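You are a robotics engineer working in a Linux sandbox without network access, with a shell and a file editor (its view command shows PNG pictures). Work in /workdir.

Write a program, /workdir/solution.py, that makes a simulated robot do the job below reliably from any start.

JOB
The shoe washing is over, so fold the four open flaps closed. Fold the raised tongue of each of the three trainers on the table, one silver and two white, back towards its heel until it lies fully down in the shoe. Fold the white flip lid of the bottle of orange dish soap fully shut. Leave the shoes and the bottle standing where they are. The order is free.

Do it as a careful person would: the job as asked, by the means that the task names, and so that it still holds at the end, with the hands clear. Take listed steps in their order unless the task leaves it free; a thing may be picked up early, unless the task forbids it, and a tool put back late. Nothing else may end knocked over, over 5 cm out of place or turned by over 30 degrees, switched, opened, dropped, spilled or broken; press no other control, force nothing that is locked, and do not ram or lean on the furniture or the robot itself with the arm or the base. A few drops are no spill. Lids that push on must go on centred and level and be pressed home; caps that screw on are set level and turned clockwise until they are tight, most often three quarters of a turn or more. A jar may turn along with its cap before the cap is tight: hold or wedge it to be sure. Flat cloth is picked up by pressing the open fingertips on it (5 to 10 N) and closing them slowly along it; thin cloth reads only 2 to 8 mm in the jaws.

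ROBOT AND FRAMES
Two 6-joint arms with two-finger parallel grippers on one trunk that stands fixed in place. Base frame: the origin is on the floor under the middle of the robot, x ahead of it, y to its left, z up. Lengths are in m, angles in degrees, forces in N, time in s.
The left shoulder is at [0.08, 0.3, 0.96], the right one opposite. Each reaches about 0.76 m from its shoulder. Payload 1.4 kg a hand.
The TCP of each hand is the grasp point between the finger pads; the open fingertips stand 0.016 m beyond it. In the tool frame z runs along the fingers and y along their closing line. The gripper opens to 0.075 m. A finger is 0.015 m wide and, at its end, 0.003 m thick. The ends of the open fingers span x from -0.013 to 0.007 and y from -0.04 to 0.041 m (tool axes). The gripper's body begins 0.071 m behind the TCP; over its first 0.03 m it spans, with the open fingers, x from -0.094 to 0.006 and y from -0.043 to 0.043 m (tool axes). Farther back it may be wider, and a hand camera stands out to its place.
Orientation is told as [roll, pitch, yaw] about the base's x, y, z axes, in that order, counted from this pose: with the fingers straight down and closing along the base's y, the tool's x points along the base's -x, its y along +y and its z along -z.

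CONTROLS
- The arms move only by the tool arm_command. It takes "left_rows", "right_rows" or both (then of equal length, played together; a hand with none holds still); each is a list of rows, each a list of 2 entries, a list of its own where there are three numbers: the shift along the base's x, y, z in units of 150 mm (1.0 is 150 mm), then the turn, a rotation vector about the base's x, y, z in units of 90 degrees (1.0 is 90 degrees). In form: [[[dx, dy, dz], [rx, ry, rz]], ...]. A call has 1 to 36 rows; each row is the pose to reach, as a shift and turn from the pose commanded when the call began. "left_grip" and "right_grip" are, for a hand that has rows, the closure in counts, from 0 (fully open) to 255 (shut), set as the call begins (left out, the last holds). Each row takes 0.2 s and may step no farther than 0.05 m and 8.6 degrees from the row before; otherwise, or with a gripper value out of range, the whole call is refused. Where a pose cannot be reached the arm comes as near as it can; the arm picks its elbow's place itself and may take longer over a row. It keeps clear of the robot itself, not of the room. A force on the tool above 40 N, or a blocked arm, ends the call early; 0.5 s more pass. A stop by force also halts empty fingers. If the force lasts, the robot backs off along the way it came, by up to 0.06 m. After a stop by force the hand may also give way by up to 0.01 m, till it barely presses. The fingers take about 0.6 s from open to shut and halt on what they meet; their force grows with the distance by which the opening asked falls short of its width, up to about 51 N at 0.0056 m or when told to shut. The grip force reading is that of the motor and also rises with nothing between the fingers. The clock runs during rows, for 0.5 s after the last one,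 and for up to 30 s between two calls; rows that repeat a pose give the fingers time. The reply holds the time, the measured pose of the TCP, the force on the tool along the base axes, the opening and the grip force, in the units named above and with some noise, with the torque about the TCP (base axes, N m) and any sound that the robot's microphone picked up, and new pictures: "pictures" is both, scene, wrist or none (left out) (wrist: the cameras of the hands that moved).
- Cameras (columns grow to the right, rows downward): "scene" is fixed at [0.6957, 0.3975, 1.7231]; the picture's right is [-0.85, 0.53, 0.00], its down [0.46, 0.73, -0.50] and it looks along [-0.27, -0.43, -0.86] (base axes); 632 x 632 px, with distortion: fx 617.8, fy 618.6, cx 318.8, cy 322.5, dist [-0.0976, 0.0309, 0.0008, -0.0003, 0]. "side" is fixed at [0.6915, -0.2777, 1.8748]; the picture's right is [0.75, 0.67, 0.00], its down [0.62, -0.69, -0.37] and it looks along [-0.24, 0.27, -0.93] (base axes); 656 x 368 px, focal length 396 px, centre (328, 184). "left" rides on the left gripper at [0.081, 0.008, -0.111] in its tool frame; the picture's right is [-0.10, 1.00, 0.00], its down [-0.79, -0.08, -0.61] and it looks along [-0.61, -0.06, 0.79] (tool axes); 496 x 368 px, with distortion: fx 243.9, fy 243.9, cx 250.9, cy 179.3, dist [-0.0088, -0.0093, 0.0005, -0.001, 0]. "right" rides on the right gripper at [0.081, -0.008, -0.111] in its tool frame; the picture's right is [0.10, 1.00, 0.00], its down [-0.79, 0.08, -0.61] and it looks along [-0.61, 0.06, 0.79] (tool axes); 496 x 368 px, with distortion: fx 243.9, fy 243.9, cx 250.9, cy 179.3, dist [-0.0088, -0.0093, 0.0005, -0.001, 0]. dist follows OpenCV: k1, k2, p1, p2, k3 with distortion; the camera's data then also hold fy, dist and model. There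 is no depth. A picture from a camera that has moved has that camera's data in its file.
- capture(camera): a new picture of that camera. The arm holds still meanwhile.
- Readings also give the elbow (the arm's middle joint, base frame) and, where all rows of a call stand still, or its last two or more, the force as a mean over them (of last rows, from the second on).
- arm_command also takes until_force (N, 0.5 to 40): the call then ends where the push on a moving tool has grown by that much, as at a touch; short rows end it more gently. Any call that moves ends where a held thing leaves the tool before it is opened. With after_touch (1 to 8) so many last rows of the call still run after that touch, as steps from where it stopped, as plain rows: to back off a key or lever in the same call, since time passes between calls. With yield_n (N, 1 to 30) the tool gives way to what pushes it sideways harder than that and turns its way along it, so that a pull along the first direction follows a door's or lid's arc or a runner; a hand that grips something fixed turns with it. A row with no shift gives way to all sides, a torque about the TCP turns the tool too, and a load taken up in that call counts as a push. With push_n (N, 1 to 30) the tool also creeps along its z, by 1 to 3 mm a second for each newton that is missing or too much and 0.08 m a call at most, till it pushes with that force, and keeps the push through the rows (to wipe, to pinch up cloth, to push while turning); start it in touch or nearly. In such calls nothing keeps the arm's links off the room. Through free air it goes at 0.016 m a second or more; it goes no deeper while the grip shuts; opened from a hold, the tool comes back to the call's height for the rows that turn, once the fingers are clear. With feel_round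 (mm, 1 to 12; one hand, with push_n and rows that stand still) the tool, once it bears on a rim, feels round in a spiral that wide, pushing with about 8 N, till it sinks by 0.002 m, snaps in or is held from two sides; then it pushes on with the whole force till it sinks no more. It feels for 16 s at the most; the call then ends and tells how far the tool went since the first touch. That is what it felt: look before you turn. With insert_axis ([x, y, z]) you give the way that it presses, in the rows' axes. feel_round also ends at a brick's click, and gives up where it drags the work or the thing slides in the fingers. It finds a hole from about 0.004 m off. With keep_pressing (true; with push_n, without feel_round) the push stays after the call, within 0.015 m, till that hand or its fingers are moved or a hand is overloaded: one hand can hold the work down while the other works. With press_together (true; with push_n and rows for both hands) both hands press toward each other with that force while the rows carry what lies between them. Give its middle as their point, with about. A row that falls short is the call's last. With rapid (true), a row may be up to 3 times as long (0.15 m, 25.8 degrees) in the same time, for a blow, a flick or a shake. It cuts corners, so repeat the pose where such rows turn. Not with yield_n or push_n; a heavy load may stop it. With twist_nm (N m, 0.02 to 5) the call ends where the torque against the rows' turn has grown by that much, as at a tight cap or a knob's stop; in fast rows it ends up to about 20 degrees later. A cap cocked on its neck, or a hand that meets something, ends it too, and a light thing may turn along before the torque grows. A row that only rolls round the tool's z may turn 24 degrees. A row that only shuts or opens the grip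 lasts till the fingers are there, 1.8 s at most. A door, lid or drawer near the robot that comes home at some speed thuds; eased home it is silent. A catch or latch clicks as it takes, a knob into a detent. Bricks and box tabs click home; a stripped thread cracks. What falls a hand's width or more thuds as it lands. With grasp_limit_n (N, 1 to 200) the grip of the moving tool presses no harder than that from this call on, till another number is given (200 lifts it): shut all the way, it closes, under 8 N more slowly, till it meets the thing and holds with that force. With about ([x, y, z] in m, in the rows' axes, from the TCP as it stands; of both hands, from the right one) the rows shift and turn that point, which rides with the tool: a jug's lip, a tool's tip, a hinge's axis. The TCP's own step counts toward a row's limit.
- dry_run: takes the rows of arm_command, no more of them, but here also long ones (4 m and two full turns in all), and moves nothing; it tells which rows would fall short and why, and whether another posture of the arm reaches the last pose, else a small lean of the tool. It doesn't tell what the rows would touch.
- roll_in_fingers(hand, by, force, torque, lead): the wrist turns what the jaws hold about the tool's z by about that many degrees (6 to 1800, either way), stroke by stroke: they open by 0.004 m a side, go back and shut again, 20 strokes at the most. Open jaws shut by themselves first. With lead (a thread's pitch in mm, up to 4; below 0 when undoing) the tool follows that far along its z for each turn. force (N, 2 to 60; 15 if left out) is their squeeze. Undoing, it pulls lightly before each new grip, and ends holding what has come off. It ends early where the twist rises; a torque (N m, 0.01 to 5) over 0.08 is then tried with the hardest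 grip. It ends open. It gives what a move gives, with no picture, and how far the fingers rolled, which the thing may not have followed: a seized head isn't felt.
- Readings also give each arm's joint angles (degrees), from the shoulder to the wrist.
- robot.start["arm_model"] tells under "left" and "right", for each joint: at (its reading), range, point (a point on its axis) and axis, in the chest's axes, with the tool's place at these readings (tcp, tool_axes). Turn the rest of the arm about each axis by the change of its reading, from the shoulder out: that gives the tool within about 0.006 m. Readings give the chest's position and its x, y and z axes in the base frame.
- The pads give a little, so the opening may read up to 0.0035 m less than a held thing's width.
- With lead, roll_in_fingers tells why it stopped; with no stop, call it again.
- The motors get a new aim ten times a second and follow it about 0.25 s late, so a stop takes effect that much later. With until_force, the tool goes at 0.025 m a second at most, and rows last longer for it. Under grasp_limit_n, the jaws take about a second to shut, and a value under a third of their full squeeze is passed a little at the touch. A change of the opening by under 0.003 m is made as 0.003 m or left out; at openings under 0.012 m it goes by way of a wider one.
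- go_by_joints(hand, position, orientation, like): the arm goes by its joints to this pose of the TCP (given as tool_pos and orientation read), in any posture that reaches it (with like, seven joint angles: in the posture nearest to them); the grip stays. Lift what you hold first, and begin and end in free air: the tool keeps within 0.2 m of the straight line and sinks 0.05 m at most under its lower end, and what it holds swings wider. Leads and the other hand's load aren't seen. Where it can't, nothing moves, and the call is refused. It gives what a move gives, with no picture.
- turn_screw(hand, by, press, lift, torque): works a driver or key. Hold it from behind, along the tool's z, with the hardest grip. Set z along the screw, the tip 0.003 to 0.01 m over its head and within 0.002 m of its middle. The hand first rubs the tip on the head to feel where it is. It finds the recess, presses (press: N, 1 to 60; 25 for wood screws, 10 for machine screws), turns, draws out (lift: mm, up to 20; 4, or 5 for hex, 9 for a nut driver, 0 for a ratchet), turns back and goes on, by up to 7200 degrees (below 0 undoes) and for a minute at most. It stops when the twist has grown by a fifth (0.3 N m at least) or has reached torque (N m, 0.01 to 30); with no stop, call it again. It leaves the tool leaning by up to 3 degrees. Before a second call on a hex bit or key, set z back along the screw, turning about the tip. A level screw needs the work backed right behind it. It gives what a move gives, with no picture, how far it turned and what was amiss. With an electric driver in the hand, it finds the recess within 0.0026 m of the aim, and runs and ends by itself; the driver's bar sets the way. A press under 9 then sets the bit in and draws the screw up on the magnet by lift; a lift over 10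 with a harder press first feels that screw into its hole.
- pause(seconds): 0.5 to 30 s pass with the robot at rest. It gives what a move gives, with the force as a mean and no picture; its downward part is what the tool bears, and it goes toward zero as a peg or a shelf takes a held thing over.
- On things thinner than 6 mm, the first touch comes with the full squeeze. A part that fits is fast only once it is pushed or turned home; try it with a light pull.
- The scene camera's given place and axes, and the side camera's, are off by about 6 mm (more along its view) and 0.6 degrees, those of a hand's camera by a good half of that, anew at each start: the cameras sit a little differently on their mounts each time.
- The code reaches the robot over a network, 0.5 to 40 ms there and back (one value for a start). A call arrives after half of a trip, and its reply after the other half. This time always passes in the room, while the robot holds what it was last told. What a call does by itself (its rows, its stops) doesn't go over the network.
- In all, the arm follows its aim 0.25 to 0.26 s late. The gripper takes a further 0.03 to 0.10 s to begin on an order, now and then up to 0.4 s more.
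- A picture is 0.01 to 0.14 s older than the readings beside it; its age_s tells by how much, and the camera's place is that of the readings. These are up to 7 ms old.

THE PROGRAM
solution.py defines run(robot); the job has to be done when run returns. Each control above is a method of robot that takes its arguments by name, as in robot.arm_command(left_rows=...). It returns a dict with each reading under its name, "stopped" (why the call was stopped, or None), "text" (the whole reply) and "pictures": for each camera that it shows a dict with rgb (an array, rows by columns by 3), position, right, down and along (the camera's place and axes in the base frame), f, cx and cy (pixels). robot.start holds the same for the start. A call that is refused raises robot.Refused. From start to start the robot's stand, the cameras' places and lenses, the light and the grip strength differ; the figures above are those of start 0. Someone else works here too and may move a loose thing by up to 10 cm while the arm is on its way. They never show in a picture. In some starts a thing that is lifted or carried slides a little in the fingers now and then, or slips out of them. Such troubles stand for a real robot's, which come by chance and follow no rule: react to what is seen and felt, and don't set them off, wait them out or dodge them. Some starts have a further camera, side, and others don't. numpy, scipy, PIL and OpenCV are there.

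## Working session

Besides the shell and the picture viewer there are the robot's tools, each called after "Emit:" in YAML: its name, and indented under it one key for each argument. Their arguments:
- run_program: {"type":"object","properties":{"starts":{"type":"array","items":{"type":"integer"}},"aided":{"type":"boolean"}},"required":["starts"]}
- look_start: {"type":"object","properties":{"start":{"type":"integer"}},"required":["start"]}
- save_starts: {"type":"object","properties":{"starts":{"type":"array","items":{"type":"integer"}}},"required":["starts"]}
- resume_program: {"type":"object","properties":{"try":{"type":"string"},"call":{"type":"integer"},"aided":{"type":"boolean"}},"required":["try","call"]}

Start 0 reads:
time_s: 0.0
left_tool_pos: [0.3941, 0.2994, 0.8895]
left_orientation: [0.4, 0.7, -0.6]
left_contact_force: [-0.5, 0.2, 0.2]
left_wrist_torque: [0.01, 0.02, 0.02]
left_width: 0.075
left_grip_force: 0.0
left_joint angles: [0.3, 26.5, 0.0, 92.7, 61.5, 90.4, -0.3]
left_elbow: [0.198, 0.2989, 1.196]
right_tool_pos: [0.3291, -0.535, 0.8868]
right_orientation: [-0.6, -0.4, -0.1]
right_contact_force: [0.0, -0.5, -0.6]
right_wrist_torque: [0.02, -0.04, -0.02]
right_width: 0.075
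right_grip_force: 0.0
right_joint angles: [-36.8, 28.2, 0.0, 90.5, 60.6, 90.2, -36.8]
right_elbow: [0.1759, -0.3872, 1.1933]
chest position: [-0.0001, 0.0, 0.9601]
chest axes: [[1.0, 0.0, 0.0], [0.0, 1.0, 0.0], [0.0, 0.0, 1.0]]
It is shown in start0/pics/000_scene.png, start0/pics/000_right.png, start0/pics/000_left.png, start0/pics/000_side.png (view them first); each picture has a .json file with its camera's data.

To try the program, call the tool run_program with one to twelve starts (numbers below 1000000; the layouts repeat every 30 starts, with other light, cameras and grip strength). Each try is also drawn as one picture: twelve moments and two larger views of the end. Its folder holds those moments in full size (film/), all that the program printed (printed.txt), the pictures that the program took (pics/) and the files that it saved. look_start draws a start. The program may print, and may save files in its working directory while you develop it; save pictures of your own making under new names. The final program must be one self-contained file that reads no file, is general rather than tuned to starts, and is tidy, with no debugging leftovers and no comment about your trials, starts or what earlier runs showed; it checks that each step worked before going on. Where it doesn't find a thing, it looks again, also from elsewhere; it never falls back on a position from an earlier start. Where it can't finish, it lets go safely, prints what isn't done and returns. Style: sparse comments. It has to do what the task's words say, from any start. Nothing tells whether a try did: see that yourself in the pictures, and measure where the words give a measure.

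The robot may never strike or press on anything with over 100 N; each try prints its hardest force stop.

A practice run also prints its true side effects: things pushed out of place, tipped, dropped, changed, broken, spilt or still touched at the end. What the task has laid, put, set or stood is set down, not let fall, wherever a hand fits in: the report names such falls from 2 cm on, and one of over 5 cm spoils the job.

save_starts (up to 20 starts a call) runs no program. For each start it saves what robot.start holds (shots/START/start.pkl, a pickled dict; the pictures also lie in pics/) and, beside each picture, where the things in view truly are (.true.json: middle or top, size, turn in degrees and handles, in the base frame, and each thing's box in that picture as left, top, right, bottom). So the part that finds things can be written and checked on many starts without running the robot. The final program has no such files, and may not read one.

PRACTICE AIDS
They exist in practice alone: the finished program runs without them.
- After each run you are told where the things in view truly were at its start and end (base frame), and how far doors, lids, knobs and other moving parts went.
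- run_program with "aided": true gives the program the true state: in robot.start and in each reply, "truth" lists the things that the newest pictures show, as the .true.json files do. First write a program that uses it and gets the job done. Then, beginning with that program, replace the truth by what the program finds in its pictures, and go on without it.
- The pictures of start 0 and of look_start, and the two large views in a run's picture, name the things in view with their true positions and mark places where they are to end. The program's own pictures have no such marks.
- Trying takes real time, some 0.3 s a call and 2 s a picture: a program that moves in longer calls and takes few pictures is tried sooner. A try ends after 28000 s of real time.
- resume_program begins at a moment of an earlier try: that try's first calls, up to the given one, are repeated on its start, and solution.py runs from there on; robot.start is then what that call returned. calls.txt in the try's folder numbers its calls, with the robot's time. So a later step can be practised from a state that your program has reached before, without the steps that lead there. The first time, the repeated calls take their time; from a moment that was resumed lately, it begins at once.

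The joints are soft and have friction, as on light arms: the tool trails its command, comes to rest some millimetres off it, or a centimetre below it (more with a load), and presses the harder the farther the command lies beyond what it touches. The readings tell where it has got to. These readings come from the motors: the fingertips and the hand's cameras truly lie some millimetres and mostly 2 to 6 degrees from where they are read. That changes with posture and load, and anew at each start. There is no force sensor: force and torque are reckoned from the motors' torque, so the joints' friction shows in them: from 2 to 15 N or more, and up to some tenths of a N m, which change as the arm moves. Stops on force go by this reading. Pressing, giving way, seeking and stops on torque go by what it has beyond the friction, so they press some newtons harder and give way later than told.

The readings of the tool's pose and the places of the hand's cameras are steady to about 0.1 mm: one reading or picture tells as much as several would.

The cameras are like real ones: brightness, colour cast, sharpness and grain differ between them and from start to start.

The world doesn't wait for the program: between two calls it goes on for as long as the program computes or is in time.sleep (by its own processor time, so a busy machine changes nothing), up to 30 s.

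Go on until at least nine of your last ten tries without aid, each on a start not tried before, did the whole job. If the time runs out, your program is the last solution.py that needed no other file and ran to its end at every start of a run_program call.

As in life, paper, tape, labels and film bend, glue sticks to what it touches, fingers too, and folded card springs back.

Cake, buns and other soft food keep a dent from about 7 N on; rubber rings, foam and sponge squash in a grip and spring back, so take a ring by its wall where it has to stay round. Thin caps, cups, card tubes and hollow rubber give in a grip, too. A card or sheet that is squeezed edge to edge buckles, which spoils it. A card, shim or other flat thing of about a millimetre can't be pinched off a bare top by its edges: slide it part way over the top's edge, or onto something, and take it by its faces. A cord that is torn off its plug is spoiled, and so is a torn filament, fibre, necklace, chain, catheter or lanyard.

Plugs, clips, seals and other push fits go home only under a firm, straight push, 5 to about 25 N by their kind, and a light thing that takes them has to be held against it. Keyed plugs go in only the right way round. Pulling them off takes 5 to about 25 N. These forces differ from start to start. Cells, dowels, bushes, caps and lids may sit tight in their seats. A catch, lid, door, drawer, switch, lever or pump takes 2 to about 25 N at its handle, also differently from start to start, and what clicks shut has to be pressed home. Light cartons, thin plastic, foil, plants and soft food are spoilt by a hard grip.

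```bash
cd /workdir; ls -laR . | head -50; cat start0/pics/*.json; nproc; free -g; python3 -c "import numpy, scipy, cv2, PIL; print(numpy.__version__, scipy.__version__, cv2.__version__)"; pip list 2>/dev/null
```

```text
.:
total 16
drwxr-xr-x  4 agent agent 4096 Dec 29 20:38 .
drwxr-xr-x 22 root  root  4096 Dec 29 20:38 ..
drwxr-xr-x  2 agent agent 4096 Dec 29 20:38 pics
drwxr-xr-x  3 agent agent 4096 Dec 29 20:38 start0

./pics:
total 8
drwxr-xr-x 2 agent agent 4096 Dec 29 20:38 .
drwxr-xr-x 4 agent agent 4096 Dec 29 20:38 ..

./start0:
total 12
drwxr-xr-x 3 agent agent 4096 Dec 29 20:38 .
drwxr-xr-x 4 agent agent 4096 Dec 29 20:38 ..
drwxr-xr-x 2 agent agent 4096 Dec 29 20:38 pics

./start0/pics:
total 1468
drwxr-xr-x 2 agent agent   4096 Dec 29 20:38 .
drwxr-xr-x 3 agent agent   4096 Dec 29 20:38 ..
-rw-r--r-- 1 agent agent    277 Jan  1  1970 000_left.json
-rw-r--r-- 1 agent agent 226782 Jan  1  1970 000_left.png
-rw-r--r-- 1 agent agent    279 Jan  1  1970 000_right.json
-rw-r--r-- 1 agent agent 247057 Jan  1  1970 000_right.png
-rw-r--r-- 1 agent agent    276 Jan  1  1970 000_scene.json
-rw-r--r-- 1 agent agent 615671 Jan  1  1970 000_scene.png
-rw-r--r-- 1 agent agent    194 Jan  1  1970 000_side.json
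-rw-r--r-- 1 agent agent 378182 Jan  1  1970 000_side.png
{"position": [0.3149, 0.3085, 1.0003], "right": [0.1077, 0.9942, 0.0046], "down": [0.7936, -0.0887, 0.602], "along": [0.5988, -0.0612, -0.7985], "f": 243.9, "cx": 250.9, "cy": 179.3, "fy": 243.9, "dist": [-0.0088, -0.0093, 0.0005, -0.001, 0], "model": "radial", "age_s": 0.031}{"position": [0.2481, -0.5427, 0.9986], "right": [-0.0958, 0.9953, -0.0111], "down": [0.7829, 0.0822, 0.6167], "along": [0.6148, 0.0504, -0.7871], "f": 243.9, "cx": 250.9, "cy": 179.3, "fy": 243.9, "dist": [-0.0088, -0.0093, 0.0005, -0.001, 0], "model": "radial", "age_s": 0.033}{"position": [0.6957, 0.3975, 1.7231], "right": [-0.8488, 0.5287, 0.0], "down": [0.4566, 0.7332, -0.504], "along": [-0.2664, -0.4278, -0.8637], "f": 617.8, "cx": 318.8, "cy": 322.5, "fy": 618.6, "dist": [-0.0976, 0.0309, 0.0008, -0.0003, 0], "model": "radial", "age_s": 0.086}{"position": [0.6915, -0.2777, 1.8748], "right": [0.746, 0.666, 0.0], "down": [0.6194, -0.6938, -0.3675], "along": [-0.2448, 0.2741, -0.93], "f": 395.8, "cx": 328.0, "cy": 184.0, "age_s": 0.047}2
               total        used        free      shared  buff/cache   available
Mem:               3           0           3           0           0           3
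Swap:              0           0           0
2.3.5 1.16.1 4.12.0
```

View /workdir/start0/pics/000_scene.png

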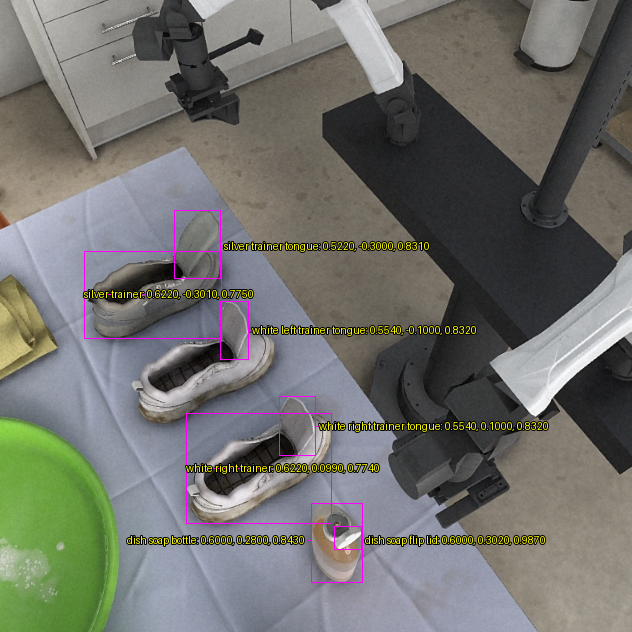

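View /workdir/start0/pics/000_right.png

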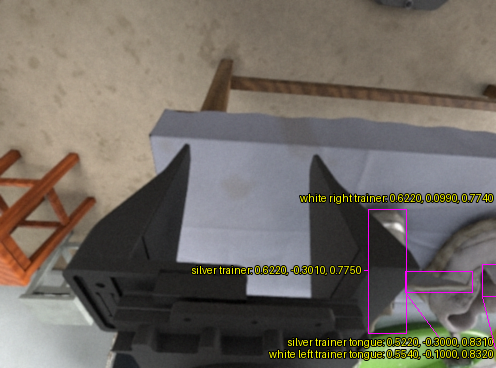

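View /workdir/start0/pics/000_left.png

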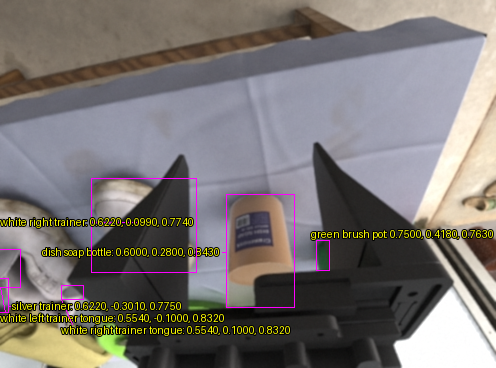

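View /workdir/start0/pics/000_side.png

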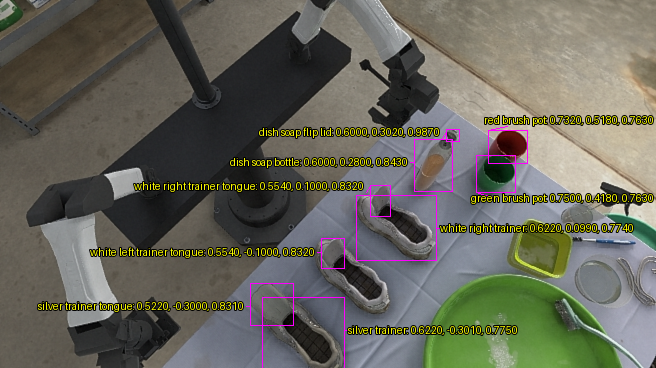

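Emit:
save_starts:
  starts: [0,1,2,3,4,5,6,7,8,9,10,11,12,13,14,15,16,17,18,19]

```text
shots/0: start.pkl, pics/000_scene.true.json, pics/000_right.true.json, pics/000_left.true.json, pics/000_side.true.json
shots/1: start.pkl, pics/000_scene.true.json, pics/000_right.true.json, pics/000_left.true.json, pics/000_side.true.json
shots/2: start.pkl, pics/000_scene.true.json, pics/000_right.true.json, pics/000_left.true.json, pics/000_side.true.json
shots/3: start.pkl, pics/000_scene.true.json, pics/000_right.true.json, pics/000_left.true.json, pics/000_side.true.json
shots/4: start.pkl, pics/000_scene.true.json, pics/000_right.true.json, pics/000_left.true.json, pics/000_side.true.json
shots/5: start.pkl, pics/000_scene.true.json, pics/000_right.true.json, pics/000_left.true.json, pics/000_side.true.json
shots/6: start.pkl, pics/000_scene.true.json, pics/000_right.true.json, pics/000_left.true.json, pics/000_side.true.json
shots/7: start.pkl, pics/000_scene.true.json, pics/000_right.true.json, pics/000_left.true.json, pics/000_side.true.json
shots/8: start.pkl, pics/000_scene.true.json, pics/000_right.true.json, pics/000_left.true.json, pics/000_side.true.json
shots/9: start.pkl, pics/000_scene.true.json, pics/000_right.true.json, pics/000_left.true.json, pics/000_side.true.json
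shots/10: start.pkl, pics/000_scene.true.json, pics/000_right.true.json, pics/000_left.true.json, pics/000_side.true.json
shots/11: start.pkl, pics/000_scene.true.json, pics/000_right.true.json, pics/000_left.true.json, pics/000_side.true.json
shots/12: start.pkl, pics/000_scene.true.json, pics/000_right.true.json, pics/000_left.true.json, pics/000_side.true.json
shots/13: start.pkl, pics/000_scene.true.json, pics/000_right.true.json, pics/000_left.true.json, pics/000_side.true.json
shots/14: start.pkl, pics/000_scene.true.json, pics/000_right.true.json, pics/000_left.true.json, pics/000_side.true.json
shots/15: start.pkl, pics/000_scene.true.json, pics/000_right.true.json, pics/000_left.true.json, pics/000_side.true.json
shots/16: start.pkl, pics/000_scene.true.json, pics/000_right.true.json, pics/000_left.true.json, pics/000_side.true.json
shots/17: start.pkl, pics/000_scene.true.json, pics/000_right.true.json, pics/000_left.true.json, pics/000_side.true.json
shots/18: start.pkl, pics/000_scene.true.json, pics/000_right.true.json, pics/000_left.true.json, pics/000_side.true.json
shots/19: start.pkl, pics/000_scene.true.json, pics/000_right.true.json, pics/000_left.true.json, pics/000_side.true.json
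```

```bash
cd /workdir; ls -R shots/0; cat shots/0/pics/000_scene.true.json; echo; cat shots/0/pics/000_side.true.json; echo; python3 -c "
import pickle,numpy as np
d=pickle.load(open('shots/0/start.pkl','rb'))
def show(d,ind=0):
    for k,v in d.items():
        if isinstance(v,dict):
            print(' '*ind+str(k)+':'); show(v,ind+2)
        elif isinstance(v,np.ndarray): print(' '*ind+str(k),v.shape,v if v.size<10 else '')
        else: print(' '*ind+str(k),repr(v))
show(d)
"
```

```text
shots/0:
pics
start.pkl

shots/0/pics:
000_left.json
000_left.png
000_left.true.json
000_right.json
000_right.png
000_right.true.json
000_scene.json
000_scene.png
000_scene.true.json
000_side.json
000_side.png
000_side.true.json
{"time_s": 0.0, "things": [{"name": "silver trainer tongue", "centre": [0.522, -0.3, 0.831], "handles": [[0.501, -0.3, 0.841]], "moves": "turns", "axis": [0.0, -1.0, 0.0], "pivot": [0.563, -0.3, 0.779], "now": 100.1, "shut_open": [0.0, 150.0], "box": [174, 210, 220, 278]}, {"name": "white left trainer tongue", "centre": [0.554, -0.1, 0.832], "handles": [[0.542, -0.1, 0.862]], "moves": "turns", "axis": [0.0, -1.0, 0.0], "pivot": [0.564, -0.1, 0.777], "now": 70.0, "shut_open": [0.0, 150.0], "box": [220, 301, 248, 359]}, {"name": "white right trainer tongue", "centre": [0.554, 0.1, 0.832], "handles": [[0.542, 0.1, 0.862]], "moves": "turns", "axis": [0.0, -1.0, 0.0], "pivot": [0.564, 0.1, 0.778], "now": 70.0, "shut_open": [0.0, 150.0], "box": [279, 396, 315, 455]}, {"name": "dish soap flip lid", "centre": [0.6, 0.302, 0.987], "handles": [[0.6, 0.304, 1.005]], "moves": "turns", "axis": [-1.0, 0.0, 0.0], "pivot": [0.6, 0.299, 0.968], "now": 88.0, "shut_open": [0.0, 150.0], "box": [334, 526, 361, 549]}, {"name": "dish soap bottle", "centre": [0.6, 0.28, 0.843],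 "size": [0.084, 0.054, 0.247], "yaw": 90.0, "tilt": 0, "foot_top_z": [0.72, 0.967], "box": [311, 503, 362, 582]}, {"name": "white right trainer", "centre": [0.622, 0.099, 0.774], "size": [0.26, 0.102, 0.108], "yaw": -180.0, "tilt": 0, "foot_top_z": [0.72, 0.828], "box": [186, 413, 331, 523]}, {"name": "green brush pot", "centre": [0.75, 0.418, 0.763], "size": [0.094, 0.092, 0.085], "yaw": 90.0, "tilt": 0, "foot_top_z": [0.72, 0.805]}, {"name": "silver trainer", "centre": [0.622, -0.301, 0.775], "size": [0.266, 0.104, 0.109], "yaw": -180.0, "tilt": 0, "foot_top_z": [0.72, 0.829], "box": [84, 251, 221, 338]}, {"name": "red brush pot", "centre": [0.732, 0.518, 0.763], "size": [0.094, 0.092, 0.085], "yaw": 90.0, "tilt": 0, "foot_top_z": [0.72, 0.805]}]}
{"time_s": 0.0, "things": [{"name": "silver trainer tongue", "centre": [0.522, -0.3, 0.831], "handles": [[0.501, -0.3, 0.841]], "moves": "turns", "axis": [0.0, -1.0, 0.0], "pivot": [0.563, -0.3, 0.779], "now": 100.1, "shut_open": [0.0, 150.0], "box": [250, 283, 293, 325]}, {"name": "white left trainer tongue", "centre": [0.554, -0.1, 0.832], "handles": [[0.542, -0.1, 0.862]], "moves": "turns", "axis": [0.0, -1.0, 0.0], "pivot": [0.564, -0.1, 0.777], "now": 70.0, "shut_open": [0.0, 150.0], "box": [321, 238, 344, 268]}, {"name": "white right trainer tongue", "centre": [0.554, 0.1, 0.832], "handles": [[0.542, 0.1, 0.862]], "moves": "turns", "axis": [0.0, -1.0, 0.0], "pivot": [0.564, 0.1, 0.778], "now": 70.0, "shut_open": [0.0, 150.0], "box": [370, 185, 390, 216]}, {"name": "dish soap flip lid", "centre": [0.6, 0.302, 0.987], "handles": [[0.6, 0.304, 1.005]], "moves": "turns", "axis": [-1.0, 0.0, 0.0], "pivot": [0.6, 0.299, 0.968], "now": 88.0, "shut_open": [0.0, 150.0], "box": [446, 129, 459, 141]}, {"name": "dish soap bottle",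 "centre": [0.6, 0.28, 0.843], "size": [0.084, 0.054, 0.247], "yaw": 90.0, "tilt": 0, "foot_top_z": [0.72, 0.967], "box": [414, 139, 452, 191]}, {"name": "white right trainer", "centre": [0.622, 0.099, 0.774], "size": [0.26, 0.102, 0.108], "yaw": -180.0, "tilt": 0, "foot_top_z": [0.72, 0.828], "box": [356, 195, 436, 260]}, {"name": "green brush pot", "centre": [0.75, 0.418, 0.763], "size": [0.094, 0.092, 0.085], "yaw": 90.0, "tilt": 0, "foot_top_z": [0.72, 0.805], "box": [476, 155, 515, 192]}, {"name": "silver trainer", "centre": [0.622, -0.301, 0.775], "size": [0.266, 0.104, 0.109], "yaw": -180.0, "tilt": 0, "foot_top_z": [0.72, 0.829], "box": [262, 297, 344, 368]}, {"name": "red brush pot", "centre": [0.732, 0.518, 0.763], "size": [0.094, 0.092, 0.085], "yaw": 90.0, "tilt": 0, "foot_top_z": [0.72, 0.805], "box": [488, 130, 527, 163]}]}
stopped None
text 'time_s: 0.0\nleft_tool_pos: [0.3941, 0.2994, 0.8895]\nleft_orientation: [0.4, 0.7, -0.6]\nleft_contact_force: [-0.5, 0.2, 0.2]\nleft_wrist_torque: [0.01, 0.02, 0.02]\nleft_width: 0.075\nleft_grip_force: 0.0\nleft_joint angles: [0.3, 26.5, 0.0, 92.7, 61.5, 90.4, -0.3]\nleft_elbow: [0.198, 0.2989, 1.196]\nright_tool_pos: [0.3291, -0.535, 0.8868]\nright_orientation: [-0.6, -0.4, -0.1]\nright_contact_force: [0.0, -0.5, -0.6]\nright_wrist_torque: [0.02, -0.04, -0.02]\nright_width: 0.075\nright_grip_force: 0.0\nright_joint angles: [-36.8, 28.2, 0.0, 90.5, 60.6, 90.2, -36.8]\nright_elbow: [0.1759, -0.3872, 1.1933]\nchest position: [-0.0001, 0.0, 0.9601]\nchest axes: [[1.0, 0.0, 0.0], [0.0, 1.0, 0.0], [0.0, 0.0, 1.0]]'
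time_s 0.0
left_tool_pos [0.3941, 0.2994, 0.8895]
left_orientation [0.4, 0.7, -0.6]
left_contact_force [-0.5, 0.2, 0.2]
left_wrist_torque [0.01, 0.02, 0.02]
left_width 0.075
left_grip_force 0.0
left_joint angles [0.3, 26.5, 0.0, 92.7, 61.5, 90.4, -0.3]
left_elbow [0.198, 0.2989, 1.196]
right_tool_pos [0.3291, -0.535, 0.8868]
right_orientation [-0.6, -0.4, -0.1]
right_contact_force [0.0, -0.5, -0.6]
right_wrist_torque [0.02, -0.04, -0.02]
right_width 0.075
right_grip_force 0.0
right_joint angles [-36.8, 28.2, 0.0, 90.5, 60.6, 90.2, -36.8]
right_elbow [0.1759, -0.3872, 1.1933]
chest position [-0.0001, 0.0, 0.9601]
chest axes [[1.0, 0.0, 0.0], [0.0, 1.0, 0.0], [0.0, 0.0, 1.0]]
pictures:
  scene:
    position (3,) [0.6957 0.3975 1.7231]
    right (3,) [-0.8488  0.5287  0.    ]
    down (3,) [ 0.4566  0.7332 -0.504 ]
    along (3,) [-0.2664 -0.4278 -0.8637]
    f 617.8
    cx 318.8
    cy 322.5
    fy 618.6
    dist (5,) [-0.0976  0.0309  0.0008 -0.0003  0.    ]
    model 'radial'
    age_s 0.086
    rgb (632, 632, 3) 
  right:
    position (3,) [ 0.2481 -0.5427  0.9986]
    right (3,) [-0.0958  0.9953 -0.0111]
    down (3,) [0.7829 0.0822 0.6167]
    along (3,) [ 0.6148  0.0504 -0.7871]
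    f 243.9
    cx 250.9
    cy 179.3
    fy 243.9
    dist (5,) [-0.0088 -0.0093  0.0005 -0.001   0.    ]
    model 'radial'
    age_s 0.033
    rgb (368, 496, 3) 
  left:
    position (3,) [0.3149 0.3085 1.0003]
    right (3,) [0.1077 0.9942 0.0046]
    down (3,) [ 0.7936 -0.0887  0.602 ]
    along (3,) [ 0.5988 -0.0612 -0.7985]
    f 243.9
    cx 250.9
    cy 179.3
    fy 243.9
    dist (5,) [-0.0088 -0.0093  0.0005 -0.001   0.    ]
    model 'radial'
    age_s 0.031
    rgb (368, 496, 3) 
  side:
    position (3,) [ 0.6915 -0.2777  1.8748]
    right (3,) [0.746 0.666 0.   ]
    down (3,) [ 0.6194 -0.6938 -0.3675]
    along (3,) [-0.2448  0.2741 -0.93  ]
    f 395.8
    cx 328.0
    cy 184.0
    age_s 0.047
    rgb (368, 656, 3) 
arm_model:
  left:
    at [0.33, 26.48, 0.0, 92.66, 61.52, 90.37, -0.26]
    range [[-148.0, 173.0], [-88.0, 118.0], [0.0, 0.0], [2.0, 175.0], [-88.0, 88.0], [2.0, 178.0], [-118.0, 118.0]]
    point [[0.06, 0.3, -0.0409], [0.08, 0.2999, 0.0], [0.08, 0.2999, 0.0], [0.1977, 0.2992, 0.2363], [0.4409, 0.2978, 0.1694], [0.4796, 0.2976, 0.095], [0.4397, 0.298, 0.0601]]
    axis [[0.0, 0.0, -1.0], [0.0058, 1.0, 0.0], [0.0, 0.0, 0.0], [0.0058, 1.0, 0.0], [0.0058, 1.0, 0.0], [0.9999, -0.0058, -0.0115], [0.0114, -0.0066, 0.9999]]
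    slides [False, False, False, False, False, False, False]
    tcp [0.3942, 0.2993, -0.0704]
    tool_axes [[-0.9999, 0.0103, 0.0115], [0.0104, 0.9999, 0.0064], [-0.0114, 0.0066, -0.9999]]
  right:
    at [-36.85, 28.25, 0.0, 90.47, 60.58, 90.19, -36.76]
    range [[-148.0, 173.0], [-88.0, 118.0], [0.0, 0.0], [2.0, 175.0], [-88.0, 88.0], [2.0, 178.0], [-118.0, 118.0]]
    point [[0.06, -0.3, -0.0409], [0.076, -0.312, 0.0], [0.076, -0.312, 0.0], [0.176, -0.3869, 0.2326], [0.371, -0.533, 0.1674], [0.4033, -0.5573, 0.0939], [0.372, -0.534, 0.0582]]
    axis [[0.0, 0.0, 1.0], [0.5997, 0.8002, 0.0], [0.0, 0.0, 0.0], [0.5997, 0.8002, 0.0], [0.5997, 0.8002, 0.0], [-0.8002, 0.5997, -0.0121], [0.0078, -0.0099, -0.9999]]
    slides [False, False, False, False, False, False, False]
    tcp [0.329, -0.5352, -0.0732]
    tool_axes [[-1.0, 0.0015, -0.0078], [0.0016, 1.0, -0.0099], [0.0078, -0.0099, -0.9999]]
```

Emit:
save_starts:
  starts: [20,21,22,23,24,25,26,27,28,29,30,31,32,33,34,35,36,37,38,39]

```text
shots/20: start.pkl, pics/000_scene.true.json, pics/000_right.true.json, pics/000_left.true.json, pics/000_side.true.json
shots/21: start.pkl, pics/000_scene.true.json, pics/000_right.true.json, pics/000_left.true.json, pics/000_side.true.json
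shots/22: start.pkl, pics/000_scene.true.json, pics/000_right.true.json, pics/000_left.true.json, pics/000_side.true.json
shots/23: start.pkl, pics/000_scene.true.json, pics/000_right.true.json, pics/000_left.true.json, pics/000_side.true.json
shots/24: start.pkl, pics/000_scene.true.json, pics/000_right.true.json, pics/000_left.true.json, pics/000_side.true.json
shots/25: start.pkl, pics/000_scene.true.json, pics/000_right.true.json, pics/000_left.true.json, pics/000_side.true.json
shots/26: start.pkl, pics/000_scene.true.json, pics/000_right.true.json, pics/000_left.true.json, pics/000_side.true.json
shots/27: start.pkl, pics/000_scene.true.json, pics/000_right.true.json, pics/000_left.true.json, pics/000_side.true.json
shots/28: start.pkl, pics/000_scene.true.json, pics/000_right.true.json, pics/000_left.true.json, pics/000_side.true.json
shots/29: start.pkl, pics/000_scene.true.json, pics/000_right.true.json, pics/000_left.true.json, pics/000_side.true.json
shots/30: start.pkl, pics/000_scene.true.json, pics/000_right.true.json, pics/000_left.true.json, pics/000_side.true.json
shots/31: start.pkl, pics/000_scene.true.json, pics/000_right.true.json, pics/000_left.true.json, pics/000_side.true.json
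shots/32: start.pkl, pics/000_scene.true.json, pics/000_right.true.json, pics/000_left.true.json, pics/000_side.true.json
shots/33: start.pkl, pics/000_scene.true.json, pics/000_right.true.json, pics/000_left.true.json, pics/000_side.true.json
shots/34: start.pkl, pics/000_scene.true.json, pics/000_right.true.json, pics/000_left.true.json, pics/000_side.true.json
shots/35: start.pkl, pics/000_scene.true.json, pics/000_right.true.json, pics/000_left.true.json, pics/000_side.true.json
shots/36: start.pkl, pics/000_scene.true.json, pics/000_right.true.json, pics/000_left.true.json, pics/000_side.true.json
shots/37: start.pkl, pics/000_scene.true.json, pics/000_right.true.json, pics/000_left.true.json, pics/000_side.true.json
shots/38: start.pkl, pics/000_scene.true.json, pics/000_right.true.json, pics/000_left.true.json, pics/000_side.true.json
shots/39: start.pkl, pics/000_scene.true.json, pics/000_right.true.json, pics/000_left.true.json, pics/000_side.true.json
```

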